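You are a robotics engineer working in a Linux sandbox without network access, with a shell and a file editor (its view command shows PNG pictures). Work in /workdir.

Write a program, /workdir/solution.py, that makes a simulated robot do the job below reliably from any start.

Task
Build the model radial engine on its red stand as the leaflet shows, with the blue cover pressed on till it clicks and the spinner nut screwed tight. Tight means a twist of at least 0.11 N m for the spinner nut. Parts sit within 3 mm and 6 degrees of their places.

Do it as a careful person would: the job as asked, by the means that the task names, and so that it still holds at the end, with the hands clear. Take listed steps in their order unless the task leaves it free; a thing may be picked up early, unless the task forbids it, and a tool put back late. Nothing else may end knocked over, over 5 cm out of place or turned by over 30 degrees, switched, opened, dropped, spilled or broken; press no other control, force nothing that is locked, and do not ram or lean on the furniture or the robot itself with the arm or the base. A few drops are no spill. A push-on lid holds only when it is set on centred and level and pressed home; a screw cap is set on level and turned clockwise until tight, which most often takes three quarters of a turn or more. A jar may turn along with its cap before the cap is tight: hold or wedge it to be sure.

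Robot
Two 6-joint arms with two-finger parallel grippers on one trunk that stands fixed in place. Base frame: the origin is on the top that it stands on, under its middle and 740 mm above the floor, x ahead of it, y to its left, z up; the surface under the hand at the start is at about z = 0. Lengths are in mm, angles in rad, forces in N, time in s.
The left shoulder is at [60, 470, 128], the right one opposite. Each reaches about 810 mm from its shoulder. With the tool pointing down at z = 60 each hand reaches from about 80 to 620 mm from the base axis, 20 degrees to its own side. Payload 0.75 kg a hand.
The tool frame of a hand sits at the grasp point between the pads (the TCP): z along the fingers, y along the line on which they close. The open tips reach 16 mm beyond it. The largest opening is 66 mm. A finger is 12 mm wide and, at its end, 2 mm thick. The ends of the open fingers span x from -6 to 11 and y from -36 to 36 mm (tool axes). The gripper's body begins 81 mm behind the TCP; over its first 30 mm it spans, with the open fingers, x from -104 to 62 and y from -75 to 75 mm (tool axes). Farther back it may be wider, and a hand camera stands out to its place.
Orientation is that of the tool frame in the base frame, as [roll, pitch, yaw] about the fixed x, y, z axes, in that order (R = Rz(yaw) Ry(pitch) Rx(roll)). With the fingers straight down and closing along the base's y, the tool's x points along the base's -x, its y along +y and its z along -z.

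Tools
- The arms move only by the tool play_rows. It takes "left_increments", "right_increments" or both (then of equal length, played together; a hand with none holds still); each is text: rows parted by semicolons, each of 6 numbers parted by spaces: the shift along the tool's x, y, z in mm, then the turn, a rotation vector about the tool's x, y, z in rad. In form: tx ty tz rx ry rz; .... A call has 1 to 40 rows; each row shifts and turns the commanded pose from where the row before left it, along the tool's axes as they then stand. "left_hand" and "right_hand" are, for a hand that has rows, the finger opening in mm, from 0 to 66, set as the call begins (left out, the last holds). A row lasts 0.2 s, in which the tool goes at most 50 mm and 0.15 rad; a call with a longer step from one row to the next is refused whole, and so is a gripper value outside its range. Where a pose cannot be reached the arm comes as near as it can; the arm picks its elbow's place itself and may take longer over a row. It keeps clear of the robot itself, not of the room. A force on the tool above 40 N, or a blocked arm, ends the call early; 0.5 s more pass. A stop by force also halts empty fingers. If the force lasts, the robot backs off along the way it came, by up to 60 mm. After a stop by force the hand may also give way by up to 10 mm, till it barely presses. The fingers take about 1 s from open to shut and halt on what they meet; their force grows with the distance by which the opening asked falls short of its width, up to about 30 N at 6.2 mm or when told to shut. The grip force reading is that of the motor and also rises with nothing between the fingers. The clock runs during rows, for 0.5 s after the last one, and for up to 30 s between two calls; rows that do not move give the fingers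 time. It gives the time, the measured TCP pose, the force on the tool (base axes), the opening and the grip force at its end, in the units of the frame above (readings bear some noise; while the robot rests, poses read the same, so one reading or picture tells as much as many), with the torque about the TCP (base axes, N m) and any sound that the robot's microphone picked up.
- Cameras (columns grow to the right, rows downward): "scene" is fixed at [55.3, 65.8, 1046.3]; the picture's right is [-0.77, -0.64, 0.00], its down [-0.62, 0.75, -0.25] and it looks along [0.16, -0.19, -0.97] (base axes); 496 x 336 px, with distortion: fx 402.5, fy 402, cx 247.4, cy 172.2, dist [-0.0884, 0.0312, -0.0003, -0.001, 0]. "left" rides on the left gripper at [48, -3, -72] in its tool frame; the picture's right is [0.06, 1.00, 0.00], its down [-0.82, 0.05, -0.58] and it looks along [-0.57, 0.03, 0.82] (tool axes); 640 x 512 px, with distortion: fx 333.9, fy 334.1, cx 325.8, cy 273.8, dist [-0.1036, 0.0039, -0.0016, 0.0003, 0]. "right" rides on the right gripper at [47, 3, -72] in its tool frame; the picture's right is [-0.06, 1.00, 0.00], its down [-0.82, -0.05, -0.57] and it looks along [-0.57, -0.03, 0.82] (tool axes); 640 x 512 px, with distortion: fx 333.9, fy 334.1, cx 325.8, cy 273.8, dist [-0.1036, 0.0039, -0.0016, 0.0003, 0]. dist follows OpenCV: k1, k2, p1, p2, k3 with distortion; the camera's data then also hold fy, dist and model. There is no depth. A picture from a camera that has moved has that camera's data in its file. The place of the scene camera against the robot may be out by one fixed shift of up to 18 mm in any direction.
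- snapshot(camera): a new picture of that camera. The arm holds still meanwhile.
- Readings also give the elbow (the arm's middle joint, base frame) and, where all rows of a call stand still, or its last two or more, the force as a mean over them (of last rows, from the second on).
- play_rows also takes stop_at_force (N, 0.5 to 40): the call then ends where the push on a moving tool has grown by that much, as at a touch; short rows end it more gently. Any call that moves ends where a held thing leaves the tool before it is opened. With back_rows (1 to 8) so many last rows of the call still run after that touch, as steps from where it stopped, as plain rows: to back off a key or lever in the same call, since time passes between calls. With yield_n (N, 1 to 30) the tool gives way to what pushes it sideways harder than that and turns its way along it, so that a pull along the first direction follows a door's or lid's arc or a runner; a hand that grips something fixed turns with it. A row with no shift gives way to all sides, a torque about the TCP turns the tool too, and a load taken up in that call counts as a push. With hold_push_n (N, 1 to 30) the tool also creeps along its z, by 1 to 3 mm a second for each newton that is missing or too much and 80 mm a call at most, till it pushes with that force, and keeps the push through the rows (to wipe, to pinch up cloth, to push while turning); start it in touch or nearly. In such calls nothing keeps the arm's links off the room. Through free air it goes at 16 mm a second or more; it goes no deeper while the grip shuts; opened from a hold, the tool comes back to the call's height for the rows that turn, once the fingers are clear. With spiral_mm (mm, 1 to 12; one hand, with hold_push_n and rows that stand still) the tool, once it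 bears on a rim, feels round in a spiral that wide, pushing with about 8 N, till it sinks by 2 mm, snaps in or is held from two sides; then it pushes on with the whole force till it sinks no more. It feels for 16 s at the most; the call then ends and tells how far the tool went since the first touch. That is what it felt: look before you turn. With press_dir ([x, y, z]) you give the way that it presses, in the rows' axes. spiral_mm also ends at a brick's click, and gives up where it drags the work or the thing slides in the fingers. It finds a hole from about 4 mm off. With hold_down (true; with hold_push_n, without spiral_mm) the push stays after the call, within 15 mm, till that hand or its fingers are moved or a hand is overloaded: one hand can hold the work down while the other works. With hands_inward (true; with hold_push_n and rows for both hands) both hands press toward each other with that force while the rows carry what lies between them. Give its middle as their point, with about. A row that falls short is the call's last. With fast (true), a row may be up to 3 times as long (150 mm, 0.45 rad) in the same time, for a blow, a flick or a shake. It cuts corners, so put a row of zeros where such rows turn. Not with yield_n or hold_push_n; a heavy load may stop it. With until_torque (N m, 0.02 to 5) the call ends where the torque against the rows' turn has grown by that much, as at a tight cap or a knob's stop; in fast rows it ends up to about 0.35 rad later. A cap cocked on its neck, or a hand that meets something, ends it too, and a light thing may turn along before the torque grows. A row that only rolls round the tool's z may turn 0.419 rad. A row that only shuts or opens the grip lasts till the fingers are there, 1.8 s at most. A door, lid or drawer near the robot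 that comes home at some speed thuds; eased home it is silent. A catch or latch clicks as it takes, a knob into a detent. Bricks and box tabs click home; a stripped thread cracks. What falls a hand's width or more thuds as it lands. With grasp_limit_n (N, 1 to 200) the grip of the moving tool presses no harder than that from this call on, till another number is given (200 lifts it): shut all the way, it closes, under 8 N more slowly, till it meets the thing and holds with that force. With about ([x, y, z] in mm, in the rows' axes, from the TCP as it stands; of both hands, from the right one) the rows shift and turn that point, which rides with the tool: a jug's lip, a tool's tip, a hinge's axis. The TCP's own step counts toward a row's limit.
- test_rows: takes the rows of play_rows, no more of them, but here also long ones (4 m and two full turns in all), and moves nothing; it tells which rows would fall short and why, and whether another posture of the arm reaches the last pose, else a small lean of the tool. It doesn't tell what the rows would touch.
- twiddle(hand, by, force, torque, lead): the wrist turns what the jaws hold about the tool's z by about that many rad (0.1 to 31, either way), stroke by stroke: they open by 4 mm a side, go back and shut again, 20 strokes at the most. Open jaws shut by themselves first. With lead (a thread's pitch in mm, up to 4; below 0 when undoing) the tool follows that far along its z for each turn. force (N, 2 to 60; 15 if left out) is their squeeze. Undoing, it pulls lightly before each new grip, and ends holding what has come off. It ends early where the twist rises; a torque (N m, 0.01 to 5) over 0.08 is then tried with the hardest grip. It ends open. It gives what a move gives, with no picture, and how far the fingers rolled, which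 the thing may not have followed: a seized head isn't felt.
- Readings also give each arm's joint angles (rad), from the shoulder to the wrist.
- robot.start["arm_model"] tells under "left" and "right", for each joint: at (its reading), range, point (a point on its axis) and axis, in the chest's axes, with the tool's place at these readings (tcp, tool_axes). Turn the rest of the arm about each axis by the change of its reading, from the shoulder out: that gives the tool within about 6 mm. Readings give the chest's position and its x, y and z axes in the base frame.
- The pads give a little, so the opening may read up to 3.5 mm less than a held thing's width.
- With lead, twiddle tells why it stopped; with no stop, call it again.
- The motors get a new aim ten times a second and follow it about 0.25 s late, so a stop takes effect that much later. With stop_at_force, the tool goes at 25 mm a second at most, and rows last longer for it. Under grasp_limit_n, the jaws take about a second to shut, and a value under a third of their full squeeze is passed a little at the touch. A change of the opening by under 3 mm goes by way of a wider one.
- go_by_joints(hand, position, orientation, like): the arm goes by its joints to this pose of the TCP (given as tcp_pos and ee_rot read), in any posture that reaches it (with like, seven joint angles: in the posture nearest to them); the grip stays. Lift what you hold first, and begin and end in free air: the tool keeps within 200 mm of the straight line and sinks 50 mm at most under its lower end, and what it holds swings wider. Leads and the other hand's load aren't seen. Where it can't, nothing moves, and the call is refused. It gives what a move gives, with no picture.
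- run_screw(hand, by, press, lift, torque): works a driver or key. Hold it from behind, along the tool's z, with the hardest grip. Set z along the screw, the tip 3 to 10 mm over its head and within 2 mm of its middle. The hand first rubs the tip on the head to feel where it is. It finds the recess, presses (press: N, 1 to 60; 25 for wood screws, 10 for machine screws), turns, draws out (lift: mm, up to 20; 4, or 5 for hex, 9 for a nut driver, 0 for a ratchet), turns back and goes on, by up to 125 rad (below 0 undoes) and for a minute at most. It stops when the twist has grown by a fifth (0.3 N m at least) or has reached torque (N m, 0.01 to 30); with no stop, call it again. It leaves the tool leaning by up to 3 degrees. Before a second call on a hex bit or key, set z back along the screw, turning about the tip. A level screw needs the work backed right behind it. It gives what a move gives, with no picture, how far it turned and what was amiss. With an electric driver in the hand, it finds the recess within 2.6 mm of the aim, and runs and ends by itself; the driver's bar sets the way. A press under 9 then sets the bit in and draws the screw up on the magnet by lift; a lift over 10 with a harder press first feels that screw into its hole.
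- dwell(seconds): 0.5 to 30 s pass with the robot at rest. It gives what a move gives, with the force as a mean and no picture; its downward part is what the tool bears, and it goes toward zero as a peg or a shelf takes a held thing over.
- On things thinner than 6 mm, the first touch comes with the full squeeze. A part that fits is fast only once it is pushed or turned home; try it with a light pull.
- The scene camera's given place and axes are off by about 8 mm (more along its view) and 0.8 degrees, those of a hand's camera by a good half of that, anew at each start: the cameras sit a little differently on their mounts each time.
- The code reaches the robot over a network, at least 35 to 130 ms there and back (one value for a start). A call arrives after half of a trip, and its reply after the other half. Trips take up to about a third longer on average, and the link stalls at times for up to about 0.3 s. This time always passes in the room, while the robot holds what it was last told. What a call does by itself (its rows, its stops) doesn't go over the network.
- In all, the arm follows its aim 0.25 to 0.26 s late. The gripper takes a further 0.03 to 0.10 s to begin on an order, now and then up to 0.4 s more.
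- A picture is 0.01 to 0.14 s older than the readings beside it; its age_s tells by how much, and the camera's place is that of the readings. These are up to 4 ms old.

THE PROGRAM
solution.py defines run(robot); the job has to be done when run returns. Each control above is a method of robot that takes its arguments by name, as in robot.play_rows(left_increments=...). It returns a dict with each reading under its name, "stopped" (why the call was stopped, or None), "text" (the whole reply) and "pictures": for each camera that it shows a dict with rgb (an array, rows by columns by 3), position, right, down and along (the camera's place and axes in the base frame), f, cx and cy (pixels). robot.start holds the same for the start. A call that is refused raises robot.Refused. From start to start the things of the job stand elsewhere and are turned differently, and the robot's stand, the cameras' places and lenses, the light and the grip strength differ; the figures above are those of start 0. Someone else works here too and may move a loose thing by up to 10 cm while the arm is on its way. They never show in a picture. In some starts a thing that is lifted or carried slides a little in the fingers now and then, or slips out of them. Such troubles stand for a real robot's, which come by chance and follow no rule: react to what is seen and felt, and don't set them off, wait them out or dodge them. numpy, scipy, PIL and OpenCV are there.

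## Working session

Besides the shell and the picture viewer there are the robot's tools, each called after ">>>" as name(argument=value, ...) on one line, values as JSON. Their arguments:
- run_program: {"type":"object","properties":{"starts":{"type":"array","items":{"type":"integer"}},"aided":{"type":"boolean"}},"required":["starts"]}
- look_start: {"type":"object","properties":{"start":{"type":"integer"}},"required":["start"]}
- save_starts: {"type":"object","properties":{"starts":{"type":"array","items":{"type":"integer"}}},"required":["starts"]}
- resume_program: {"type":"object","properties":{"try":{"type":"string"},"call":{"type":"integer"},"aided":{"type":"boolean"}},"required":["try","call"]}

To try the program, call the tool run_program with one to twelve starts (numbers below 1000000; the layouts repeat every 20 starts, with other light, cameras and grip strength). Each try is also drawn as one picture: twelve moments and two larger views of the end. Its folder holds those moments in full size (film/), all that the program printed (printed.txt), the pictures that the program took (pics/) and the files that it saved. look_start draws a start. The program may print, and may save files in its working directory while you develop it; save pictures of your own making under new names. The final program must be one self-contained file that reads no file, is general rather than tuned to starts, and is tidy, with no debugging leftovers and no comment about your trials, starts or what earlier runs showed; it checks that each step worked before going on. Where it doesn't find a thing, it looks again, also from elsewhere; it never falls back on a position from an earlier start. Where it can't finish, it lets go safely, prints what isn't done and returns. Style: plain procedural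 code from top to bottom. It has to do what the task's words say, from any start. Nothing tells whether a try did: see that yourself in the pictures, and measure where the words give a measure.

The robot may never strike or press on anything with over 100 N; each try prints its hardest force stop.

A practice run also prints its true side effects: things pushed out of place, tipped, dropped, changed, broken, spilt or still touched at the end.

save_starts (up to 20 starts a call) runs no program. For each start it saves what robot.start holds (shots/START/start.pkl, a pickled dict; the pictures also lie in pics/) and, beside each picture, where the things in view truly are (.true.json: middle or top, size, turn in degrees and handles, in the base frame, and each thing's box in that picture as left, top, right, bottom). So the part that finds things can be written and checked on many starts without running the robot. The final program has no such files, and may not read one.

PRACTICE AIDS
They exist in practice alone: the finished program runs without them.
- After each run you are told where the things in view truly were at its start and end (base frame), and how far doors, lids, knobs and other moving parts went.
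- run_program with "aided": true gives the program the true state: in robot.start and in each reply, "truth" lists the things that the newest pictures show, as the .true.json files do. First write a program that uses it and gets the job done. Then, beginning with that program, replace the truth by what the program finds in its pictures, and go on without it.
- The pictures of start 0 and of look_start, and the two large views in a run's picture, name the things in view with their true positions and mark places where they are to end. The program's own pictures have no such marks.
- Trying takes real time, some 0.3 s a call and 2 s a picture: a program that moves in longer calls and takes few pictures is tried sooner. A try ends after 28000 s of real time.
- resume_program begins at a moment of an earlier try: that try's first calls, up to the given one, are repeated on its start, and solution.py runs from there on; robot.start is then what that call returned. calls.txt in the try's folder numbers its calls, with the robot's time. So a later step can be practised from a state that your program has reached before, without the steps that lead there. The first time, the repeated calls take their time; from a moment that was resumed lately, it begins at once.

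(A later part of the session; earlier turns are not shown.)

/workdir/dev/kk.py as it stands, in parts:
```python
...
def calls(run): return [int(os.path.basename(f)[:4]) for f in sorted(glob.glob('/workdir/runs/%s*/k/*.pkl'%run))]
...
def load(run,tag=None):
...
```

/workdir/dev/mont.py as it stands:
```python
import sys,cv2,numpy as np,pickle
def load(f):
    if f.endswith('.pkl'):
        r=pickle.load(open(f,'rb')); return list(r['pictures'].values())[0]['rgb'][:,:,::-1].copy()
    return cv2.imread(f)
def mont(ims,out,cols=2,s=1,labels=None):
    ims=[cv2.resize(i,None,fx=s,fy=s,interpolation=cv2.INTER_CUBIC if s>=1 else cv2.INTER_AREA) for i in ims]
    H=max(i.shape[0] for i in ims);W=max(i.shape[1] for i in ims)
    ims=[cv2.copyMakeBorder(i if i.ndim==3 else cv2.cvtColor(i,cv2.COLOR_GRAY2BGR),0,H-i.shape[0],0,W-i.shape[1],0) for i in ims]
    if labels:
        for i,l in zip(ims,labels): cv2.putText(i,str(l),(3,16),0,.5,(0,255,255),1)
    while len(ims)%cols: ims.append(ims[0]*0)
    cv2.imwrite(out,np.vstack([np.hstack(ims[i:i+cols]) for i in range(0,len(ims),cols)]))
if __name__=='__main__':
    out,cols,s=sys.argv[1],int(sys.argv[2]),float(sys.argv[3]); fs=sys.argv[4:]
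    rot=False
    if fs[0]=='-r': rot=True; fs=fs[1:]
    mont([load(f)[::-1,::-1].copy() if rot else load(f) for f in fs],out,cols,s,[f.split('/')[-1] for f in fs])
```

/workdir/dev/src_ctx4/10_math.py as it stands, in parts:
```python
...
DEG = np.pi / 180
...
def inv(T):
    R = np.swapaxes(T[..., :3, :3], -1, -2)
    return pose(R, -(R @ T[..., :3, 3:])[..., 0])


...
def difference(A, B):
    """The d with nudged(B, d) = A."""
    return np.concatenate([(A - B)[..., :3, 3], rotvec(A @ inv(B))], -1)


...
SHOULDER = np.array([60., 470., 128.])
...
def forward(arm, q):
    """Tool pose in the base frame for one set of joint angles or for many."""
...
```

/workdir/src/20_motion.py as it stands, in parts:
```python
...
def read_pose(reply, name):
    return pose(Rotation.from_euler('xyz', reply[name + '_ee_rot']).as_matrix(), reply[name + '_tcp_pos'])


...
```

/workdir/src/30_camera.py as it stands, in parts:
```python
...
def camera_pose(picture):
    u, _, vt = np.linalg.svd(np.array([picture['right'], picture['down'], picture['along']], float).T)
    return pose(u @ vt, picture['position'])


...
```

```bash
cd /workdir; cat src/70_handle.py src/80_start.py src/90_run.py src/dbg.py
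```

```text
# ---------------------------------------------------------------- picking and placing

def check_in_hand(arm, pic):
    """Measure how the load sits in the fingers."""
    thing, tool = arm.load, tool_at(arm)
    thing.pose = tool @ thing.in_hand
    fit = refit(thing, pic, (2.5, .6, 1.5), (3, 6, 3), tool)
    dbg('   in hand', told(inv(tool) @ fit.pose, thing.in_hand), '%.2f %.2f' % (fit.match, fit.colour), 'w', arm.width)  # DBG
    if fit.match > .3:
        thing.pose, thing.in_hand = fit.pose, inv(tool) @ fit.pose


def check_engine(pic):
    """Measure where the engine stands; it is loose on the mat."""
    flat = shift(*S.engine.pose[:2, 3]) @ turn(z=heading(S.engine.pose))
    fit = fit_shape(S.engine, flat, [pic], near(flat, (1.5, 1.5, .5), (.1, .1, 2)), count=500)
    dbg('   engine', told(fit.pose), '%.2f' % fit.match, fit.points, 'grid', getattr(pic, 'grid', None))  # DBG
    if fit.match > .25:
        S.engine.pose = fit.pose


def check_place(arm, thing):
    """Look at a part that should lie before the hand, and measure its pose. False if it isn't there."""
    pic = look(arm)
    if norm(thing.pose[:2, 3]) < STAND_RADIUS:
        check_engine(pic)
        fit = refit(thing, pic, (1.2, 1.2, 2.5), (3, 3, 4))
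    else:
        sway = 2 if levelled(thing.kind, thing.pose)[1] else 5
        fit = refit(thing, pic, (4, 4, .8), (sway, sway, 8))
    dbg('   place', thing.kind.name, told(fit.pose), 'moved', told(fit.pose, thing.pose), '%.2f %.2f' % (fit.match, fit.colour), truth_near(thing.kind, fit.pose))  # DBG
    if fit.good:
        thing.pose = fit.pose
    return fit.good


def pick_up(move):
    arm, thing = move.arm, move.thing
    thing.pose = thing.pose @ move.turn
    opening, planned = min(move.gap + ROOM_TO_TAKE, OPEN), thing.pose @ move.grip
    take_turn(arm)
    travel(arm, joints_for(arm, planned @ shift(z=-HOVER)), opening)
    if not check_place(arm, thing):
        lose(thing)
        raise Trouble('the %s is not where it was' % thing.kind.name)
    T = thing.pose @ move.grip
    if norm((T - planned)[:3, 3]) > 8 or clearance(arm, T, opening, but=[thing]) < -.5:
        raise Trouble('the %s has shifted' % thing.kind.name)
    thing.failed.append(T)
    glide(arm, T @ shift(z=-22), 7)
    settle(arm, T @ shift(z=-22), 1.5, 3, 2.5 * DEG, FINGERTIP, 3)
    glide(arm, T, 4, rest=2)
    settle(arm, T, 1.2, 1, 2.5 * DEG, FINGERTIP, 3)
    miss = apply(inv(T) @ tool_at(arm), FINGERTIP) - FINGERTIP
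    dbg('   at grip', miss)  # DBG
    if norm(miss) > 4:
        raise Trouble('the fingers did not get round the %s' % thing.kind.name)
    set_grip(arm, 0, 4)
    dbg('   shut', arm.width, arm.squeeze)  # DBG
    if not move.gap - 7.5 < arm.width < move.gap + 3:
        raise Trouble('the fingers did not close on the %s' % thing.kind.name)
    tool, lift = tool_at(arm), lift_for(thing)
    thing.in_hand = inv(tool) @ thing.pose
    thing.in_hand[1, 3] -= apply(inv(tool) @ T, FINGERTIP)[1]
    thing.held, thing.gap, arm.load = True, arm.width, thing
    plunge(arm, shift(z=min(lift, 14)) @ tool, FINGERTIP)
    glide(arm, shift(z=lift) @ tool, 6)
    check_in_hand(arm, look(arm))
    thing.failed.pop()


def let_go(arm):
    """Open the fingers a little and draw back."""
    thing = arm.load
    inch(arm, np.zeros(6), 1, free=False)
    thing.pose, thing.held, arm.load = tool_at(arm) @ thing.in_hand, False, None
    set_grip(arm, thing.gap + 1 + ROOM_TO_LEAVE)
    glide(arm, tool_at(arm) @ shift(z=-HOVER), 6)


def holding_at(thing, T, height):
    """The tool pose that holds a thing so high over the pose T."""
    return shift(z=height) @ T @ inv(thing.in_hand)


def park(move):
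    arm, thing = move.arm, move.thing
    travel(arm, joints_for(arm, holding_at(thing, move.goal, LIFT)))
    check_in_hand(arm, look(arm))
    glide(arm, holding_at(thing, move.goal, 5), 6)
    settle(arm, holding_at(thing, move.goal, 5), 3, 2, 2 * DEG, tries=1)
    plunge(arm, holding_at(thing, move.goal, -1.5))
    let_go(arm)
    thing.pose, thing.parked, thing.failed = levelled(thing.kind, thing.pose)[0], thing.parked + 1, []
    if not check_place(arm, thing):
        lose(thing)


def sight(arm):
    """Measure the load and the engine in one picture."""
    pic = look(arm)
    check_in_hand(arm, pic)
    check_engine(pic)


def off_seat(thing, goal):
    """Where the thing's leading point is, against where it has to end."""
    return apply(thing.pose, thing.kind.nose) - apply(S.engine.pose @ goal, thing.kind.nose)


def pass_gate(arm, goal, gate):
    """Line the load up just over a narrow place and let it in; failing that, feel around it."""
    thing = arm.load
    for aside in np.vstack([np.zeros((2, 3)), circle(.9, 0, 4), circle(1.4, 0, 5)]):
        def over(height):
            return holding_at(thing, S.engine.pose @ goal @ shift(*aside), height)

        glide(arm, over(gate + 4), 4)
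        sight(arm)
        nose = apply(thing.in_hand, thing.kind.nose)
        settle(arm, over(gate + 3.5), .35, 1.5, 1.5 * DEG, nose)
        thing.pose = tool_at(arm) @ thing.in_hand; dbg('   over gate', off_seat(thing, goal))  # DBG
        depth = max(gate - 6, -3)
        plunge(arm, over(depth), nose)
        thing.pose = tool_at(arm) @ thing.in_hand; dbg('   by arm', off_seat(thing, goal))  # DBG
        sight(arm)
        dbg('   gate', gate, off_seat(thing, goal), truth_near(thing.kind, thing.pose))  # DBG
        if off_seat(thing, goal)[2] < max(gate - 2.5, 1):
            return
        plunge(arm, shift(z=gate + 2 - off_seat(thing, goal)[2]) @ tool_at(arm), nose)
    raise Trouble('the %s does not go in' % thing.kind.name)


def snap_on(arm, nose):
    clicks = S.clicks
    for force in (6, 10, 15, 20, 26):
        bear_down(arm, force, nose, 3)
        if S.clicks > clicks:
            dbg('   click at', force)  # DBG
            return True
    return False


def insert(move):
    arm, thing, goal = move.arm, move.thing, move.goal
    travel(arm, joints_for(arm, holding_at(thing, S.engine.pose @ goal, clear_height(thing.kind))))
    sight(arm)
    for gate in thing.kind.gates:
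        pass_gate(arm, goal, gate)
    nose = apply(thing.in_hand, thing.kind.nose)
    if off_seat(thing, goal)[2] > 16:
        glide(arm, holding_at(thing, S.engine.pose @ goal, 7), 4, free=False)
    plunge(arm, holding_at(thing, S.engine.pose @ goal, -2), nose)
    if thing.kind is S.kinds.cover:
        thing.clicked = snap_on(arm, nose)
    thing.pose = tool_at(arm) @ thing.in_hand; dbg('   down', off_seat(thing, goal))  # DBG
    let_go(arm)
    if not check_place(arm, thing):
        lose(thing)
        raise Trouble('the %s did not stay on the engine' % thing.kind.name)
    dbg('   ON', thing.kind.name, told(inv(S.engine.pose @ goal) @ thing.pose))  # DBG


def is_seated(thing, seat):
    off = inv(S.engine.pose @ seat) @ thing.pose
    return norm(off[:3, 3]) < 2.8 and tilt(off) < 5.5 * DEG and getattr(thing, 'clicked', True)


def recover():
    """After a mishap: hands empty and clear."""
    for arm in S.arms:
        thing = arm.load
        if thing and arm.width < thing.gap - 7:
            thing.pose, arm.load = tool_at(arm) @ thing.in_hand, None
            lose(thing)
        elif thing:
            put_aside(arm)
        if clearance(arm, tool_at(arm), arm.width) < 10:
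            if arm.grip < arm.width - 3:
                set_grip(arm, arm.width + ROOM_TO_LEAVE)
            glide(arm, tool_at(arm) @ shift(z=-HOVER), 6)


def put_aside(arm):
    """Put the load down on bare mat, or failing that let go where it is."""
    thing = arm.load
    thing.pose = tool_at(arm) @ thing.in_hand
    poses = parking_poses(thing, max(thing.kind.lies[::2], key=lambda lie: thing.pose[2, :3] @ lie[2, :3]))
    cost = strain(arm, poses @ inv(thing.in_hand), LIFT)
    if norm(thing.pose[:2, 3]) < STAND_RADIUS:
        glide(arm, shift(z=lift_for(thing)) @ tool_at(arm), 4, free=False)
    for P in poses[np.argsort(cost)][:np.isfinite(cost).sum()]:
        if np.isfinite(crowding(arm, P @ inv(thing.in_hand), thing.gap + ROOM_TO_TAKE, thing)):
            return park(Bag(arm=arm, thing=thing, goal=P))
    let_go(arm)


def mount(name, slot):
    """Bring a loose part of this kind to its seat on the engine."""
    things = [thing for thing in S.parts[name] if not thing.done]
    seat = turn(z=slot * SECTOR) @ things[0].kind.seat
    for _ in range(9):
        try:
            for thing in things:
                if thing.pose is None and (thing.last is not None or all(other.pose is None for other in things)):
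                    search(thing)
            found = [thing for thing in things if thing.pose is not None]
            begun = [thing for thing in found if thing.parked or norm(thing.pose[:2, 3]) < STAND_RADIUS]
            move = plan(begun or found, seat)
            dbg('MOVE', move.arm.name, move.thing.kind.name, told(move.thing.pose), 'park ' + told(move.goal) if move.parking else 'seat', '%.1f' % move.cost, 'grip', told(move.grip @ turn(y=np.pi)))  # DBG
            pick_up(move)
            if move.parking:
                park(move)
            else:
                insert(move)
                if is_seated(move.thing, seat):
                    move.thing.done = True
                    return
        except Trouble as trouble:
            print('Trying again:', trouble)
            dbg('TROUBLE', trouble)  # DBG
            recover()
    raise Trouble('the %s could not be fitted' % things[0].kind.name)


# ---------------------------------------------------------------- the job

def lens_of(picture):
    K = np.array([[picture['f'], 0, picture['cx']], [0, picture.get('fy', picture['f']), picture['cy']], [0, 0, 1]], float)
    return Bag(K=K, dist=np.array(picture.get('dist', np.zeros(5)), float), size=np.shape(picture['rgb'])[:2])


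def make_world():
    S.kinds = make_kinds()
    teach_handling(S.kinds)
    S.finger, S.body = make_hand()
    S.engine = Bag(kind=S.kinds.crankcase, pose=np.eye(4), held=False)
    S.parts = {name: [Bag(kind=kind, pose=None, last=None, held=False, done=False, parked=0, failed=[])
                      for _ in range(7 if name == 'cylinder' else 1)]
               for name, kind in vars(S.kinds).items() if hasattr(kind, 'seat')}
    S.things = [S.engine] + sum(S.parts.values(), [])


def set_up(robot):
    S.robot, S.arms, S.clicks = robot, [], 0
    S.settles = []  # DBG
    make_world()
    for name, side in (('left', 1), ('right', -1)):
        picture = robot.start['pictures'][name]
        arm = Bag(name=name, side=side, shoulder=SHOULDER * [1, side, 1], drift=np.zeros(6), band=np.zeros((2, 6)),
                  sightings=[], tips=None, grip=OPEN, load=None, lens=lens_of(picture),
                  given_mount=inv(read_pose(robot.start, name)) @ camera_pose(picture))
        set_model(arm, MODEL_GUESS)
        arm.home = inverse(arm, shift(250, 410 * side, 260) @ upright(-.3 * side))
        S.arms.append(arm)
    take_readings(robot.start)
    for arm in S.arms:
        lose_aim(arm)
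        renew_aim(arm, arm.home)


STEPS = ([('exhaust', 0)] + [('cylinder', slot) for slot in (0, 1, 6, 2, 5, 3, 4)]
         + [(name, 0) for name in ('cover', 'ignition', 'housing', 'propeller', 'spacer', 'nut')])


def build():
    for name, slot in STEPS[sum(getattr(thing, 'done', 0) for thing in S.things):]:
        save_state('%s %d' % (name, slot))  # DBG
        mount(name, slot)
    save_state('tighten')  # DBG


def run(robot):
    set_up(robot)
    try:
        take_stock()
        build()
    except Trouble as trouble:
        print('Not done:', trouble)
        dbg('GIVEN UP', trouble)  # DBG
    finally:  # DBG
        flush_pics()  # DBG


import pickle as _pk, time as _tm, os as _os
np.set_printoptions(precision=2, suppress=True, linewidth=200)
_D = Bag(pics=[], t0=_tm.process_time(), truth=None, sim=0, n=0, calls=0, log=[], aims=[], C=None)
def dbg(*a):
    print('[%d %4.0f]' % (_D.calls, _D.sim), *a, file=open('dbg.txt', 'a'))
def told(T, ref=None):
    d = difference(T, np.eye(4) if ref is None else ref)
    if ref is None and tilt(T) < 1: d[3:] = np.r_[rotvec(T @ turn(z=-heading(T)))[:2], heading(T)]
    return '(%.1f %.1f %.1f | %.1f %.1f %.1f)' % (*d[:3], *d[3:] / DEG)
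def keep(arm, pic):
    _D.n += 1
    flush_pics(1)
    png = cv2.imencode('.jpg', pic.rgb[:, :, ::-1], [cv2.IMWRITE_JPEG_QUALITY, 97, cv2.IMWRITE_JPEG_SAMPLING_FACTOR, cv2.IMWRITE_JPEG_SAMPLING_FACTOR_444])[1]
    _D.pics.append((dict(n=_D.n, call=_D.calls, arm=arm.name, truth=_D.truth, stand=arm.stand.copy(), given=arm.given_mount, model=arm.model.copy(), tag=getattr(S, 'tag', ''),
                         png=png, before=world_state(), green=getattr(arm, 'green', None)), pic))
def world_state():
    return [{k: v for k, v in vars(t).items() if k != 'kind'} for t in S.things]
def flush_pics(more=0):
    if not more: _pk.dump((_D.log, _D.aims + [[a.aim for a in S.arms]]), open('log.pkl', 'wb'))
    _os.makedirs('k', exist_ok=True)
    while _D.pics:
        d, pic = _D.pics.pop(0)
        d.update({k: v for k, v in vars(pic).items() if not (isinstance(v, np.ndarray) and v.size > 5000)})
        d['after'] = world_state()
        _pk.dump(d, open('k/%04d.pkl' % d['call'], 'wb'))
def save_state(tag):
    _os.makedirs('st', exist_ok=True)
    if not _os.path.exists('st/views.pkl'):
        _pk.dump([Bag(**{**vars(v), 'names': cv2.imencode('.png', v.names)[1]}) for v in S.views], open('st/views.pkl', 'wb'))
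    _pk.dump(([{k: v for k, v in vars(a).items() if k != 'load'} for a in S.arms], world_state(), S.clicks, _D.C, tag), open('st/%04d.pkl' % _D.calls, 'wb'))
    dbg('STATE', tag, 'cpu %.0f' % (_tm.process_time() - _D.t0))
def load_state(robot, folder, n):
    S.robot, S.settles = robot, []
    make_world()
    arms, things, S.clicks, _D.C, tag = _pk.load(open('%s/st/%04d.pkl' % (folder, n), 'rb'))
    S.arms = [Bag(load=None, **a) for a in arms]
    for t, d in zip(S.things, things): vars(t).update(d)
    S.views = _pk.load(open(folder + '/st/views.pkl', 'rb'))
    for v in S.views: v.names = cv2.imdecode(v.names, 0)
    _D.calls = n
    return tag
_call = call
def call(control, **args):
    flush_pics(1)
    _D.aims.append([getattr(a, 'aim', np.zeros(6)).copy() for a in S.arms])
    r = _call(control, **args)
    _D.calls += 1; _D.sim = r.get('time_s', _D.sim); _D.truth = r.get('truth', _D.truth)
    for t in _D.truth or []:
        if t['name'] == 'engine project board' and _D.C is None: _D.C = np.r_[t['centre'][:2], 0] + [38, 0, 0]
    for arm in S.arms:
        if arm.name + '_force' in r: _D.log.append((_D.calls, _D.sim, arm.name, control, getattr(S, 'tag', ''), arm.q.copy(), np.array(r[arm.name + '_force'] + r[arm.name + '_ft_torque']), arm.width, arm.squeeze))
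    _D.last = r
    odd = {k: v for k, v in r.items() if not k.startswith(('left_', 'right_', 'chest', 'left joints', 'right joints')) and k not in ('stopped', 'text', 'time_s', 'truth', 'pictures', 'taken')}
    if odd or r['stopped']: dbg('   reply', control, r['stopped'], odd)
    return r
def truth_near(kind, T):
    if not _D.truth or _D.C is None: return ''
    c = apply(T, kind.middle)
    same = [(np.array(t['centre']) - _D.C, t['yaw'], t['tilt']) for t in _D.truth if t['name'] == kind.name]
    if not same: return 'T:unseen'
    p, yaw, tl = min(same, key=lambda s: norm(s[0] - c))
    eng = [t for t in _D.truth if t['name'] == 'crankcase']
    return 'T:%+.0f %+.0f %+.0f z%d y%d t%d' % (*(p - c), p[2], yaw, tl) + (' E%d %d %d' % (*(np.array(eng[0]['centre']) - _D.C)[:2], eng[0]['yaw'] + 90) if eng else '')
```

```bash
cd /workdir; cat dev/kk.py; cat dev/h.py; cat py; ls runs/013_start41; ls runs/013_start41/pics | head; cat runs/013_start41/pics/000_right.json; head -c 1500 runs/013_start41/calls.txt
```

```text
"""tools for the pictures kept by debug builds"""
import sys,glob,pickle,os
sys.path.insert(0,'/workdir/dev')
_src=''.join(open(f).read() for f in sorted(glob.glob('/workdir/src/[0-9]*.py')))
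exec(compile(_src,'src','exec'))
from mont import mont
np.set_printoptions(precision=2, suppress=True, linewidth=190)
QUIET=[False]
def dbg(*a):
    if not QUIET[0]: print(*a)
def keep(*a): pass
def truth_near(*a): return ''
def told(T, ref=None):
    d = difference(T, np.eye(4) if ref is None else ref)
    if ref is None and tilt(T) < 1: d[3:] = np.r_[rotvec(T @ turn(z=-heading(T)))[:2], heading(T)]
    return '(%.1f %.1f %.1f | %.1f %.1f %.1f)' % (*d[:3], *d[3:] / DEG)
def K(run,call=None):
    f=run if call is None else glob.glob('/workdir/runs/%s*/k/%04d.pkl'%(run,call))[0]
    d=pickle.load(open(f,'rb')); p=Bag(**d); p.rgb=cv2.imdecode(d['png'],1)[:,:,::-1].copy(); return p
def calls(run): return [int(os.path.basename(f)[:4]) for f in sorted(glob.glob('/workdir/runs/%s*/k/*.pkl'%run))]
def bgr(p,gamma=.75): return (255*(np.clip(p.rgb,0,255)/255)**gamma).astype('u1')[:,:,::-1].copy()
def zoom(p,X,half,s,lines=(),gamma=.75,flip=True,pts=(),uv=None):
    u,v=project(p,np.array(X,float)) if uv is None else uv; u0,v0=int(u-half),int(v-half)
    M=np.array([[s,0,-u0*s+(s-1)/2],[0,s,-v0*s+(s-1)/2]],float)
    im=cv2.warpAffine(bgr(p,gamma),M,(int(2*half*s),int(2*half*s)),flags=cv2.INTER_CUBIC)
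    return over(p,im,M,lines,pts,flip)
def over(p,im,M,lines,pts,flip):
    for L in lines:
        col=(0,255,255)
        if isinstance(L,tuple): L,col=L
        uv=project(p,np.array(L,float))@M[:,:2].T+M[:,2]
        cv2.polylines(im,[np.int32(np.clip(uv,-1e5,1e5)*16)],False,col,1,cv2.LINE_AA,4)
    for L in pts:
        col=(0,0,255)
        if isinstance(L,tuple): L,col=L
        L=np.array(L,float)
        for uv in (project(p,L) if L.shape[1]==3 else L)@M[:,:2].T+M[:,2]:
            cv2.circle(im,tuple(np.int32(np.clip(uv,-1e5,1e5)*16).tolist()),8,col,-1,cv2.LINE_AA,4)
    return im[::-1,::-1].copy() if flip else im
def full(p,lines=(),pts=(),gamma=.75,flip=True): return over(p,bgr(p,gamma),np.eye(3)[:2],lines,pts,flip)
def circ(c,r,z,n=64):
    a=np.linspace(0,2*np.pi,n+1); return np.c_[c[0]+r*np.cos(a),c[1]+r*np.sin(a),np.full(n+1,z)]
def plane(p,O,U,V,ur,vr,s,gamma=.7,step=5):
    us=np.arange(ur[0],ur[1],1/s); vs=np.arange(vr[1],vr[0],-1/s)
    X=np.array(O,float)+us[None,:,None]*np.array(U,float)+vs[:,None,None]*np.array(V,float)
    uv=project(p,X).astype('f4')
    im=cv2.remap(bgr(p,gamma),uv[...,0],uv[...,1],cv2.INTER_CUBIC)
    if step:
      for u in range(int(np.ceil(ur[0]/step))*step,int(ur[1])+1,step):
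        for v in range(int(np.ceil(vr[0]/step))*step,int(vr[1])+1,step):
            cv2.circle(im,(int(round((u-ur[0])*s)),int(round((vr[1]-v)*s))),1,(0,0,255),-1)
        cv2.putText(im,str(u),(int((u-ur[0])*s)-8,im.shape[0]-3),0,.35,(0,255,255),1)
      for v in range(int(np.ceil(vr[0]/step))*step,int(vr[1])+1,step): cv2.putText(im,str(v),(1,int((vr[1]-v)*s)+4),0,.35,(0,255,255),1)
    return im
if __name__=='__main__':
    run=sys.argv[1]; cs=[int(c) for c in sys.argv[4:]] or calls(run)
    mont([full(K(run,c)) for c in cs],'/workdir/v/a.png',int(sys.argv[2]),float(sys.argv[3]),cs)
def old_pics():
    out={}
    for k,p in pickle.load(open('/workdir/dev/pics4.pkl','rb')).items():
        out[k]=Bag(rgb=np.float32(p['rgb']),K=p['K'],dist=p['D'],camera=pose(p['R'],p['c']),truth=p.get('truth'))
    return out
RUNS=sorted(os.path.basename(d) for d in glob.glob('/workdir/runs/01[01]_start*'))
def init():
    make_world()
def centre_of(run):
    n=int(run.split('start')[1])%20
    l=[l for l in open('/workdir/truth_all.txt') if 'crankcase' in l][n]
    return np.array([float(v) for v in l.split('[')[1].split(',')[:2]]+[0])
def kind_named(n): return ([k for k in vars(S.kinds).values() if k.name==n] or [None])[0]
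def truth_of(p,C):
    out=[]
    for t in p.truth:
        k=kind_named(t['name'])
        if k is None or k is S.kinds.crankcase: continue
        mid=(k.corners.min(0)+k.corners.max(0))/2
        out.append(Bag(kind=k,centre=np.array(t['centre'])-C,yaw=t['yaw']*DEG,tilt=t['tilt']*DEG,mid=mid,pose=shift(*(np.array(t['centre'])-C))@turn(z=t['yaw']*DEG)@shift(*-mid)))
    return out
def load(run,tag=None):
    out=[]
    for c in calls(run):
        d=pickle.load(open('/workdir/runs/%s/k/%04d.pkl'%(run,c),'rb'))
        if tag is None or d['tag'].startswith(tag):
            p=K(run,c); p.run=run
            p.hand=Bag(lens=Bag(K=p.K,dist=p.dist,size=(512,640)),mount=p.mount,name=p.arm)
            p.free=past_fingers(p.hand,p.width); out.append(p)
    return out
MATC=np.float32([62,95,76])
def prep(P):
    for arm in ('left','right'):
        m=[np.median(p.rgb[(p.green>0)&(p.free>0)],0) for p in P if p.arm==arm and p.tag=='survey' and ((p.green>0)&(p.free>0)).sum()>5000]
        for p in P:
            if p.arm==arm:
                p.mat=np.median(m,0); p.tones=cv2.GaussianBlur(p.rgb,(0,0),.6)*np.float32(MATC/p.mat); p.things=[]
    return P
def drawfit(p,thing,T,half=None,size=380,extra=()):
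    X,a=outline(thing.kind,apply(inv(T),p.camera[:3,3]),500); X=apply(T,X); sh=unobstructed(p,X,thing,S.things)
    c=apply(T,(thing.kind.corners.min(0)+thing.kind.corners.max(0))/2)
    half=half or int(min(thing.kind.radius,70)*1.25*334/norm(c-p.camera[:3,3]))
    u,v=project(p,c); s=size/2/half; M=np.array([[s,0,-(u-half)*s],[0,s,-(v-half)*s]])
    im=cv2.warpAffine(bgr(p,.65),M,(size,size),flags=cv2.INTER_CUBIC)
    for Y,col in [(X[sh],(0,255,255))]+list(extra):
      for uv in project(p,Y)@M[:,:2].T+M[:,2]: cv2.circle(im,tuple(np.int32(np.clip(uv,-1e4,1e4)*16).tolist()),9,col,-1,cv2.LINE_AA,4)
    return im[::-1,::-1].copy()
def close_sets(run):
    P=prep(load(run)); C=centre_of(run); out=[]
    for tag in dict.fromkeys(p.tag for p in P if p.tag.startswith('close')):
        ps=[p for p in P if p.tag==tag]; name=' '.join(tag.split()[1:-2]); xy=np.array(tag.split()[-2:],float)
        tr=[t for t in truth_of(ps[-1],C) if t.kind.name==name and norm(t.pose[:2,3]-xy)<6]
        if tr: out.append((tr[0],ps))
    return P,out
from data import *
import kk
def mkarm(p):
    side=1 if p.arm=='left' else -1
    arm=Bag(name=p.arm,side=side,shoulder=SHOULDER*[1,side,1],drift=np.zeros(6),sightings=[],guess=MODEL_GUESS,doubt=MODEL_SPREAD,given_mount=p.given,lens=p.hand.lens)
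    set_model(arm,MODEL_GUESS); return arm
#!/bin/bash
cd /workdir/dev; PYTHONPATH=/workdir/dev:$PYTHONPATH OMP_NUM_THREADS=1 OPENBLAS_NUM_THREADS=1 exec python3 "$@"
calls.txt
dbg.txt
film
film.png
k
log.pkl
pics
printed.txt
solution.py
st
000_left.json
000_left.png
000_right.json
000_right.png
000_scene.json
000_scene.png
005_left.json
005_left.png
008_left.json
008_left.png
{"position": [287.9, -106.4, 307.3], "right": [0.0579, 0.9983, -0.0076], "down": [0.8197, -0.0432, 0.5711], "along": [0.5698, -0.0393, -0.8208], "f": 333.9, "cx": 325.8, "cy": 273.8, "fy": 334.1, "dist": [-0.1036, 0.0039, -0.0016, 0.0003, 0], "model": "radial", "age_s": 0.09}1 3.9 s go_by_joints
2 5.7 s go_by_joints
3 8.4 s play_rows
4 8.5 s snapshot
5 13.4 s play_rows
6 13.5 s snapshot
7 16.5 s play_rows
8 16.6 s snapshot
9 19.6 s play_rows
10 19.7 s snapshot
11 23.3 s play_rows
12 23.4 s snapshot
13 28.2 s play_rows
14 28.4 s snapshot
15 31.7 s play_rows
16 31.8 s snapshot
17 36.1 s play_rows
18 38.7 s play_rows
19 38.8 s snapshot
20 41.2 s play_rows
21 41.4 s snapshot
22 45.8 s play_rows
23 45.9 s snapshot
24 48.7 s play_rows
25 48.9 s snapshot
26 53.9 s play_rows
27 54.0 s snapshot
28 57.4 s play_rows
29 57.5 s snapshot
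30 63.4 s play_rows
31 63.5 s snapshot
32 80.8 s play_rows
33 82.2 s play_rows
34 82.3 s snapshot
35 83.9 s play_rows
36 86.1 s play_rows
37 88.0 s play_rows
38 90.2 s play_rows
39 91.8 s play_rows
40 91.9 s snapshot
41 96.2 s play_rows
42 96.3 s snapshot
43 102.8 s play_rows
44 102.9 s snapshot
45 104.4 s play_rows
46 105.7 s play_rows
47 106.9 s play_rows
48 108.1 s play_rows
49 109.3 s play_rows
50 110.5 s play_rows
51 111.8 s play_rows
52 113.7 s play_rows
53 113.8 s snapshot
54 115.8 s play_rows
55 116.8 s play_rows
56 119.1 s play_rows
57 121.3 s play_rows
58 121.4 s snapshot
59 128.3 s play_rows
60 132.8 s play_rows
61 132.9 s snapshot
62 134.5 s play_rows
63 136.7 s play_rows
64 137.9 s play_rows
65 139.2 s play_rows
66 140.8 s play_rows
67 143.0 s play_rows
68 144.7 s play_rows
69 144.8 s snapshot
70 151.1 s play_rows
71 151.3 s snapshot
72 152.8 s play_rows
73 152.9 s snapshot
74 154.3 s play_rows
75 155.6 s play_row
```

```bash
cd /workdir; head -150 runs/013_start41/dbg.txt | cut -c1-220
```

```text
[4    8] squares [20. 60.] [430. 121.] 0.0
[4    8] squares [0. 0.] [399.  74.] 0.0
[6   13] squares [  0. -10.] [565. 237.] 0.0
[6   13] squares [0. 0.] [568. 242.] 0.0
[8   16] squares [0. 0.] [464.  67.] 0.0
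[8   16] squares [0. 0.] [464.  67.] 0.0
[10   20] squares [0. 0.] [373. 216.] 0.0
[12   23] squares [0. 0.] [269.  75.] 0.0
[14   28] squares [0. 0.] [399. 222.] 0.001
[16   32] squares [0. 0.] [522. 210.] 0.0
[16   32] tips [ 0.16  1.06  1.49 -0.14  0.26 -0.45] 0.47 251
[16   32] left misfit [0.7 1.  1.  0.5 1.1 1.  1.1 0.7] zero [ 0.92  0.   -0.49 -2.9   1.86 -1.27] stand [368.76  48.5    1.02] mount [-6.07 -3.71  5.74]
[19   39] squares [30. 50.] [422.  84.] 0.0
[19   39] squares [0. 0.] [421.  92.] 0.0
[21   41] squares [0. 0.] [352.  99.] 0.0
[21   41] squares [0. 0.] [352.  99.] 0.0
[23   46] squares [  0. -10.] [421. 228.] 0.0
[23   46] squares [0. 0.] [420. 229.] 0.0
[25   49] squares [0. 0.] [115. 118.] 0.0
[27   54] squares [0. 0.] [201. 139.] 0.0
[29   57] squares [0. 0.] [383. 132.] 0.0
[31   63] squares [0. 0.] [240.  73.] 0.0
[31   63] tips [ 2.19  0.33 -0.05  0.26 -0.21  0.56] 0.39 251
[31   63] right misfit [1.5 1.2 0.7 1.8 1.3 0.9 1.2 1.5] zero [ 0.52  0.04  0.02 -1.38 -0.95 -0.71] stand [374.43  49.64  -0.52] mount [3.42 4.7  0.39]
[31   63]   spot exhaust ring [  25.86 -198.34   23.71] 0.85 0.65 0.94 (29.1 -195.7 17.2 | -0.1 0.3 -3.8)
[31   63]   spot wooden propeller [-216.6  -178.8     8.48] 0.70 0.58 0.75 (-214.1 -177.2 -0.2 | -0.0 -0.0 93.4)
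[31   63]   spot blue cover [ -81.05 -137.25   21.21] 0.94 0.53 0.97 (-80.1 -136.1 18.0 | 0.5 0.6 -4.0)
[31   63]   spot ignition ring [ -86.76 -234.97   23.8 ] 0.58 0.63 0.63 (-84.0 -232.3 17.5 | -0.5 1.0 -3.6)
[31   63]   spot finned cylinder [-220.35  207.45   23.09] 0.68 0.68 0.80 (-219.6 208.3 11.6 | -0.4 -0.4 -73.8)
[31   63]   spot finned cylinder [-202.35  141.45   23.09] 0.68 0.66 0.76 (-200.3 143.6 15.9 | 2.8 -10.5 -161.8)
[31   63]   spot finned cylinder [ -2.35 125.45  37.39] 0.68 0.71 0.85 (-1.2 127.3 22.9 | 0.2 0.8 165.3)
[31   63]   spot finned cylinder [ 95.65 297.45  23.09] 0.66 0.71 0.80 (99.6 302.7 11.9 | 0.5 -0.5 -40.4)
[31   63]   spot finned cylinder [ -0.35 193.45  37.39] 0.65 0.67 0.82 (-0.5 195.7 23.8 | -2.1 -0.7 98.3)
[31   63]   spot finned cylinder [-138.35  317.45   23.09] 0.63 0.68 0.77 (-133.3 318.8 11.6 | -0.3 0.2 -131.3)
[31   63]   spot finned cylinder [ 89.65 151.45  37.39] 0.61 0.59 0.79 (89.6 153.1 23.0 | -0.4 -1.3 -70.7)
[31   63]   spot finned cylinder [-280.35  331.45   23.09] 0.44 0.13 0.73 (-280.2 334.5 11.2 | 79.4 20.5 23.9)
[31   63]   spot finned cylinder [-230.35 -462.55   23.09] 0.33 0.24 0.77 (-237.8 -466.0 11.7 | -94.3 58.4 -36.3)
[31   63]   spot finned cylinder [-290.35 -422.55   23.09] 0.33 0.24 0.74 (-287.6 -431.0 9.7 | -8.6 -142.3 -96.7)
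[31   63]   spot spinner nut [-148.43 -184.64   33.75] 0.61 0.58 0.77 (-150.5 -183.7 17.6 | 1.8 2.5 6.6)
[31   63]   spot gear housing [-205.07   -7.28   18.  ] 0.87 0.68 0.89 (-203.1 -5.0 0.7 | -0.5 -0.7 4.7)
[31   63]   spot gear housing [-151.07 -131.28   32.3 ] 0.58 0.21 0.88 (-155.1 -126.5 7.3 | 6.5 15.6 -1.5)
[31   63]   spot gear housing [ 128.93 -235.28   18.  ] 0.35 0.11 0.98 (135.6 -228.0 10.0 | 4.7 0.1 0.0)
[31   63]   spot hub spacer [-152.36 -130.56   22.3 ] 0.65 0.55 0.68 (-150.4 -128.0 17.8 | 0.6 1.8 -1.7)
[31   63]   spot hub spacer [ 135.64 -236.56    8.  ] 0.35 0.18 0.71 (140.2 -232.3 0.6 | 2.4 -14.9 -8.3)
[31   63] STATE exhaust 0 cpu 13
[31   63] MOVE right exhaust ring (29.1 -195.7 17.2 | -0.0 0.0 -3.8) seat 0.4 grip (-3.1 -58.2 14.8 | 10.0 0.0 180.0)
[34   82]    place exhaust ring (28.6 -195.4 17.4 | 0.1 0.2 -49.3) moved (-0.5 0.3 0.2 | 0.1 0.2 -0.5) 0.69 0.92 T:-1 -1 +1 z23 y-90 t0 E0 0 0
[36   86]    at grip [ 0.61 -0.15  0.92]
[37   88]    shut 9.2 33.0
[40   92]    in hand (1.1 0.2 1.0 | -0.6 -4.2 -0.7) 0.39 0.74 w 9.0
[42   96]    in hand (-0.6 0.8 0.2 | -2.8 -2.7 -1.1) 0.37 0.70 w 9.0
[42   96]    engine (0.5 0.2 0.5 | 0.0 -0.0 -0.2) 0.42 455 grid [ 2.66  0.08 -0.31  0.03  0.22 -0.04]
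[44  103]    in hand (0.4 1.3 5.9 | -3.1 5.5 -0.3) 0.63 0.72 w 9.0
[44  103]    engine (0.3 0.6 0.1 | -0.0 -0.0 -0.7) 0.35 325 grid [ 2.76  0.25 -0.53  0.04  0.15 -0.02]
[51  112] unsettled [-0.76  0.36 -0.01] [ 0.15 -0.1  -0.03]
[51  112]    over gate [ 0.76 -0.36  9.51]
[52  114]    by arm [1.4  0.95 3.13]
[53  114]    in hand (0.1 0.2 0.1 | -0.1 1.0 0.1) 0.63 0.74 w 9.0
[53  114]    engine (0.2 0.9 -0.0 | -0.0 -0.0 -0.3) 0.37 318 grid [ 2.44  0.27 -0.4   0.    0.11  0.01]
[53  114]    gate 6 [-2.42  0.79  3.3 ] T:+0 -1 +1 z42 y-57 t1 E0 0 0
[54  116]    down [3.23 0.75 0.16]
[58  121]    engine (0.1 0.8 -0.1 | -0.0 0.0 -0.2) 0.40 429 grid [ 2.6   0.24 -0.78  0.07  0.16 -0.01]
[58  121]    place exhaust ring (0.2 1.0 32.2 | 0.1 0.1 -16.4) moved (-3.2 -0.6 -1.0 | 1.0 1.7 -0.8) 0.68 0.75 T:-0 -1 +1 z38 y-57 t0 E0 0 0
[58  121]    ON exhaust ring (0.0 0.2 -0.7 | 0.1 0.1 -1.2)
[58  121] STATE cylinder 0 cpu 16
[58  121] MOVE left finned cylinder (-133.3 318.8 12.0 | -0.0 0.0 -131.3) seat 0.5 grip (-4.9 1.9 10.8 | -10.0 -0.0 0.0)
[61  133]    place finned cylinder (-133.2 318.8 12.3 | 0.5 0.7 -131.4) moved (0.1 -0.1 0.3 | 0.5 0.7 -0.2) 0.59 0.83 T:-0 -1 -0 z14 y-131 t0
[65  139]    at grip [-0.23  0.51 -0.84]
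[66  141]    shut 21.8 32.9
[69  145]    in hand (-1.3 0.1 -0.6 | 0.8 0.8 0.2) 0.55 0.80 w 21.8
[71  151]    in hand (-0.0 0.0 -0.3 | -1.0 -0.9 -0.1) 0.54 0.89 w 21.8
[71  151]    engine (0.3 0.2 0.1 | -0.1 -0.1 0.3) 0.51 178 grid [ 0.13  0.74 -0.3  -0.07  0.03 -0.08]
[73  153]    in hand (0.2 0.0 0.6 | 0.2 1.3 -0.1) 0.56 0.92 w 21.8
[73  153]    engine (0.2 0.3 0.3 | -0.0 -0.0 0.2) 0.53 141 grid [ 0.34  0.58  0.   -0.11  0.03 -0.1 ]
[78  159]    over gate [-0.01  0.27 21.89]
[79  161]    by arm [-0.16 -0.29 16.09]
[80  161]    in hand (-0.1 0.0 0.2 | 0.0 -0.2 0.0) 0.56 0.92 w 21.8
[80  161]    engine (0.3 0.3 0.2 | -0.0 -0.0 0.0) 0.49 139 grid [ 0.46  1.04 -0.39 -0.07  0.07 -0.09]
[80  161]    gate 19 [-0.23  0.24 15.45] T:+0 +0 -0 z74 y1 t1 E0 0 0
[81  164]    down [-0.57  0.46  1.28]
[85  169]    engine (0.4 -0.1 -0.4 | -0.2 -0.0 0.0) 0.59 220 grid [ 0.21  0.88 -0.48 -0.08  0.05 -0.05]
[85  169]    place finned cylinder (53.3 0.4 57.8 | 0.7 3.9 -0.2) moved (-0.2 -0.3 -0.3 | 0.7 2.9 -0.2) 0.62 0.92 T:+1 -0 -1 z59 y0 t2 E0 0 0
[85  169]    ON finned cylinder (-0.7 0.2 1.2 | 0.9 3.9 -0.2)
[85  169] STATE cylinder 1 cpu 18
[85  169] MOVE left finned cylinder (-219.6 208.3 12.0 | -0.0 -0.0 -73.8) seat 0.1 grip (-3.4 0.0 10.5 | 0.0 8.0 0.0)
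[87  175]    place finned cylinder (-219.6 208.3 12.3 | 0.5 -1.4 -73.4) moved (-0.0 0.1 0.3 | 0.5 -1.4 0.3) 0.61 0.91 T:+1 -1 -0 z14 y-74 t0
[89  179]    at grip [0.29 0.69 0.47]
[90  180]    shut 22.1 32.7
[93  184]    in hand (-0.9 0.2 0.3 | 2.3 -0.4 1.4) 0.55 0.86 w 22.1
[95  191]    in hand (-0.1 -0.0 0.1 | -1.9 0.1 -0.7) 0.54 0.92 w 22.1
[95  191]    engine (0.1 0.3 -0.1 | -0.0 0.1 -0.2) 0.49 185 grid [-0.4   1.1  -0.14 -0.12  0.12 -0.05]
[97  193]    in hand (0.4 -0.0 -0.4 | -0.1 0.9 -0.1) 0.52 0.93 w 22.1
[97  193]    engine (0.2 0.2 0.3 | -0.0 0.1 -0.0) 0.53 148 grid [-0.2   1.07 -0.13 -0.12  0.12 -0.03]
[104  202] unsettled [-0.57 -0.26 -1.44] [ 0.57 -0.19  0.1 ]
[104  202]    over gate [ 0.57  0.26 23.94]
[105  204]    by arm [-0.47 -0.41 13.54]
[106  204]    in hand (0.1 -0.0 -0.0 | 0.2 0.3 -0.3) 0.52 0.91 w 22.1
[106  204]    engine (0.2 0.3 0.3 | 0.0 0.0 -0.1) 0.53 148 grid [-0.67  1.   -0.25 -0.09  0.09 -0.04]
[106  204]    gate 19 [ 0.07 -0.58 13.62] T:+0 +0 -0 z72 y51 t1 E0 0 0
[107  207]    down [-0.82 -0.64  2.07]
[111  212]    engine (0.1 0.2 -0.3 | -0.1 0.1 -0.2) 0.49 217 grid [-0.55  1.42  0.04 -0.1   0.13 -0.03]
[111  212]    place finned cylinder (33.7 41.4 58.4 | -3.2 2.9 51.6) moved (0.6 -0.0 -0.6 | -3.1 1.4 0.4) 0.64 0.93 T:+0 +1 -1 z59 y51 t2 E0 0 0
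[111  212]    ON finned cylinder (-0.6 -0.4 1.8 | 0.2 4.1 0.4)
[111  212] STATE cylinder 6 cpu 22
[111  212] MOVE left finned cylinder (-200.3 143.6 16.1 | 2.8 -10.5 -161.8) seat 0.6 grip (-6.5 -2.0 11.2 | 9.9 -8.1 -1.4)
[113  221]    place finned cylinder (-200.5 144.0 16.4 | 3.6 -10.3 -162.1) moved (-0.2 0.4 0.3 | 0.8 0.1 -0.1) 0.62 0.78 T:-0 -1 -0 z18 y-162 t10 E0 0 0
[118  229]    at grip [-0.75 -0.59 -0.41]
[119  230]    shut 21.8 33.3
[122  234]    in hand (-1.4 0.0 -0.8 | 0.4 0.0 0.2) 0.58 0.66 w 21.8
[124  241]    in hand (0.2 -0.0 -0.0 | -0.3 0.2 0.1) 0.56 0.85 w 21.8
[124  241]    engine (0.6 0.2 0.2 | -0.0 -0.0 -0.4) 0.50 174 grid [1.02 0.29 0.7  0.15 0.12 0.01]
[126  243]    in hand (-0.1 0.0 0.1 | 0.1 -0.1 -0.0) 0.58 0.86 w 21.8
[126  243]    engine (0.5 0.3 0.5 | 0.0 0.0 -0.3) 0.47 170 grid [1.17 0.32 0.8  0.15 0.14 0.03]
[133  252] unsettled [1.17 0.77 0.01] [ 0.14 -0.02 -0.43]
[133  252]    over gate [-1.17 -0.77 22.49]
[134  253]    by arm [ 0.38 -0.02 12.9 ]
[135  253]    in hand (0.1 -0.0 -0.3 | 0.3 0.1 -0.1) 0.59 0.81 w 21.8
[135  253]    engine (0.5 0.2 0.5 | 0.0 -0.0 -0.2) 0.45 142 grid [1.2  0.13 0.64 0.18 0.19 0.02]
[135  253]    gate 19 [-0.74  0.77 12.71] T:+0 -1 -1 z71 y-52 t1 E0 0 0
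[136  256]    down [ 0.3  -0.55  2.42]
[140  261]    engine (-0.2 -0.1 1.4 | -0.2 0.1 0.1) 0.48 227 grid [0.85 0.53 0.63 0.06 0.06 0.06]
[140  261]    place finned cylinder (33.4 -41.3 58.3 | 0.8 3.6 -51.5) moved (-0.6 1.3 -3.6 | -0.1 2.7 0.0) 0.67 0.88 T:+1 -1 -1 z59 y-51 t3 E0 0 0
[140  261]    ON finned cylinder (-0.4 0.3 -0.1 | -2.0 3.0 -0.2)
[140  261] STATE cylinder 2 cpu 25
[140  261] MOVE left finned cylinder (-0.5 195.8 23.0 | -0.0 -0.0 98.3) seat 0.1 grip (-3.4 0.0 10.5 | 0.0 8.0 0.0)
[142  268]    place finned cylinder (-0.3 195.9 23.7 | -1.9 1.1 99.1) moved (0.2 0.2 0.7 | -1.9 1.1 0.8) 0.59 0.92 T:-1 -1 +0 z26 y99 t2 E0 0 0
[145  273]    at grip [-0.27  0.46  0.89]
[146  275]    shut 22.3 33.0
[149  279]    in hand (0.4 0.5 0.2 | 1.1 -0.8 -1.6) 0.59 0.86 w 22.3
[151  282]    in hand (-0.3 -0.0 0.3 | -0.1 -0.7 0.2) 0.60 0.90 w 22.3
[151  282]    engine (0.1 0.0 -0.4 | -0.1 0.0 0.1) 0.55 151 grid [-1.07  0.66 -0.5  -0.1   0.04 -0.06]
[153  284]    in hand (0.0 -0.0 -0.1 | -0.0 -0.1 -0.1) 0.60 0.90 w 22.3
[153  284]    engine (0.0 0.1 -0.0 | -0.1 0.0 0.1) 0.56 141 grid [-1.14  0.67 -0.51 -0.08  0.02 -0.05]
[155  287]    over gate [ 0.17  0.14 22.44]
[156  288]    by arm [ 1.74 -1.85 19.34]
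[157  288]    in hand (-0.2 0.1 0.3 | -0.4 -0.1 0.2) 0.60 0.89 w 22.3
[157  288]    engine (-0.0 0.2 -0.0 | -0.0 0.0 0.0) 0.50 141 grid [-1.2   0.78 -0.45 -0.12  0.03 -0.04]
[157  288]    gate 19 [ 2.85 -1.25 19.17] T:+0 -0 -0 z78 y103 t2 E0 0 0
[160  291]    in hand (0.1 -0.0 -0.1 | 0.2 0.1 0.0) 0.60 0.91 w 22.3
[160  291]    engine (-0.0 0.1 -0.0 | -0.1 0.0 0.1) 0.53 140 grid [-1.08  0.98 -0.35 -0.13  0.03 -0.04]
[166  299]    over gate [ 0.05  0.03 22.2 ]
[167  301]    by arm [-1.14 -0.2  12.34]
[168  301]    in hand (0.5 -0.3 -0.7 | 0.9 4.2 -0.4) 0.56 0.89 w 22.3
[168  301]    engine (0.1 0.2 0.2 | -0.0 -0.0 0.0) 0.51 131 grid [-1.13  0.66 -0.36 -0.12  0.02 -0.07]
[168  301]    gate 19 [ 0.7  -0.61 14.66] T:-0 +1 -1 z71 y103 t1 E0 0 0
[169  303]    down [-0.29 -1.61  4.04]
[173  308]    engine (-0.0 0.7 0.6 | 0.3 0.1 -0.0) 0.46 214 grid [-0.98  0.89 -0.47 -0.11  0.09 -0.04]
[173  308]    place finned cylinder (-11.2 51.6 59.1 | -6.0 -0.6 103.2) moved (0.9 0.2 -0.3 | -2.2 0.2 0.5) 0.58 0.92 T:-1 +0 -2 z59 y103 t2 E0 0 0
[173  308]    ON finned cylinder (-1.2 -0.4 1.3 | 0.8 6.3 0.3)
[173  308] MOVE left finned cylinder (-11.2 51.6 59.1 | -6.0 -0.6 103.2) seat 0.1 grip (-3.4 0.0 10.5 | 0.0 8.0 0.0)
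```

```bash
cd /workdir; cat > /tmp/g.py <<'E'
from kk import *
import json
for run in ('013_start41','013_start52','013_start56'):
    log,aims=pickle.load(open('/workdir/runs/%s/log.pkl'%run,'rb'))
    L={(l[0],l[2]):l for l in log}
    for name,side in (('left',1),('right',-1)):
        arm=Bag(shoulder=SHOULDER*[1,side,1])
        D=[]
        for c in calls(run):
            d=pickle.load(open('/workdir/runs/%s/k/%04d.pkl'%(run,c),'rb'))
            if d['arm']!=name or (c-1,name) not in L: continue
            given=d['given']
            A=forward(arm,L[c-1,name][5]); B=forward(arm,d['q'])
            D.append(np.r_[c,difference(inv(A)@B,np.eye(4))/[1,1,1,DEG,DEG,DEG]])
        D=np.array(D)
        print(run,name,'given',given[:3,3],len(D),'median',np.median(D[:,1:],0),'sd',D[:,1:].std(0))
        print(D[:6])
for s in sorted(glob.glob('/workdir/shots/*/start.pkl'))[:8]:
    st=pickle.load(open(s,'rb'))
    print(s,[ (inv(read_pose(st,n))@camera_pose(st['pictures'][n]))[:3,3] for n in ('left','right')])
E
./py /tmp/g.py
```

```text
013_start41 left given [ 46.89  -2.16 -69.79] 136 median [ 0.02 -0.76 -0.02  0.03 -0.03  0.02] sd [0.67 0.8  0.27 0.05 0.05 0.04]
[[ 4.    1.27  0.86 -0.71  0.03  0.07  0.03]
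 [ 6.    0.58 -1.85  0.08  0.16 -0.02 -0.05]
 [ 8.    1.93 -1.77 -0.64  0.02 -0.1   0.02]
 [10.    1.14 -0.44  0.17  0.09 -0.01 -0.  ]
 [12.   -0.24 -1.75  0.03  0.06 -0.09 -0.02]
 [14.    0.6  -0.25  0.43  0.05 -0.02  0.04]]
013_start41 right given [ 49.35   2.61 -71.57] 87 median [-1.57  0.75 -0.52 -0.04 -0.01 -0.01] sd [1.36 1.18 0.56 0.05 0.05 0.03]
[[19.   -0.4   1.52 -0.66 -0.09 -0.01  0.01]
 [21.   -0.79  1.29 -1.45 -0.12  0.02 -0.02]
 [23.   -0.15 -0.8  -0.34 -0.06  0.03  0.02]
 [25.    0.01  0.24  0.7  -0.02 -0.01 -0.06]
 [27.   -2.55 -1.12 -0.91 -0.07  0.09  0.02]
 [29.   -0.64 -0.95 -0.98 -0.03  0.05 -0.01]]
013_start52 left given [ 47.69  -2.26 -70.3 ] 63 median [-0.29 -0.1  -0.09  0.    0.04 -0.02] sd [0.4  0.45 0.29 0.05 0.05 0.04]
[[ 4.    0.29  0.29 -0.37  0.05  0.04 -0.09]
 [ 6.   -0.25 -1.37  0.13 -0.04  0.06 -0.02]
 [ 8.    0.64 -0.07 -0.35  0.01  0.1   0.01]
 [10.   -0.11 -0.12  0.2  -0.1   0.01 -0.01]
 [12.   -0.76  0.31 -0.4  -0.08  0.09 -0.03]
 [14.   -0.84 -0.75 -0.2   0.02  0.01 -0.06]]
013_start52 right given [ 48.64   2.4  -71.58] 22 median [-0.96 -0.51 -0.33  0.01  0.05 -0.02] sd [0.61 0.89 0.34 0.06 0.05 0.03]
[[19.   -0.4   1.13 -0.48  0.14 -0.07 -0.01]
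 [21.   -1.27  1.06 -1.01  0.05  0.11  0.02]
 [23.   -0.5   1.72 -0.03  0.12 -0.04 -0.04]
 [25.   -1.12 -0.6  -0.01 -0.06  0.09  0.02]
 [27.   -0.51 -0.58  0.76 -0.02  0.09 -0.06]
 [29.   -1.34 -0.5  -0.1  -0.    0.07 -0.  ]]
013_start56 left given [ 47.26  -2.14 -70.1 ] 41 median [-0.01 -0.47  0.09  0.01 -0.01 -0.05] sd [0.83 0.73 0.28 0.05 0.05 0.04]
[[ 4.    1.3   0.71 -0.42 -0.06 -0.02 -0.07]
 [ 6.    1.58 -0.57  0.1  -0.04 -0.05 -0.01]
 [ 8.   -0.87  0.48 -0.3  -0.03  0.05 -0.08]
 [10.   -1.   -1.43 -0.17  0.06 -0.01 -0.02]
 [12.   -1.36 -0.85 -0.21  0.07 -0.   -0.01]
 [14.   -0.32 -1.47  0.34  0.09 -0.02 -0.06]]
013_start56 right given [ 49.21   2.1  -71.83] 54 median [-1.94 -0.32 -0.26 -0.04  0.05 -0.02] sd [0.94 1.19 0.34 0.05 0.05 0.03]
[[19.   -0.33  1.45 -0.65 -0.08  0.03 -0.08]
 [21.   -1.21  2.06 -0.61  0.05  0.05  0.03]
 [23.   -0.13 -0.21  0.01 -0.1   0.06  0.03]
 [25.   -0.74 -0.71  0.7   0.04  0.01 -0.07]
 [27.   -2.58 -0.57 -0.57  0.01  0.08  0.  ]
 [29.   -3.   -0.44 -0.57 -0.03  0.08 -0.03]]
/workdir/shots/0/start.pkl [array([ 47.99,  -1.99, -69.9 ]), array([ 46.96,   1.12, -71.97])]
/workdir/shots/1/start.pkl [array([ 47.3 ,  -1.91, -69.74]), array([ 48.66,   1.31, -71.98])]
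/workdir/shots/10/start.pkl [array([ 48.21,  -2.37, -69.97]), array([ 46.65,   1.41, -71.9 ])]
/workdir/shots/11/start.pkl [array([ 46.84,  -3.17, -70.31]), array([ 47.75,   3.82, -71.83])]
/workdir/shots/12/start.pkl [array([ 46.99,  -2.29, -70.11]), array([ 49.24,   2.6 , -71.68])]
/workdir/shots/13/start.pkl [array([ 48.29,  -2.84, -69.9 ]), array([ 45.7 ,   1.85, -72.1 ])]
/workdir/shots/14/start.pkl [array([ 48.09,  -2.79, -69.9 ]), array([ 46.39,   2.22, -71.7 ])]
/workdir/shots/15/start.pkl [array([ 47.89,  -1.97, -70.19]), array([ 47.9 ,   1.47, -72.28])]
```

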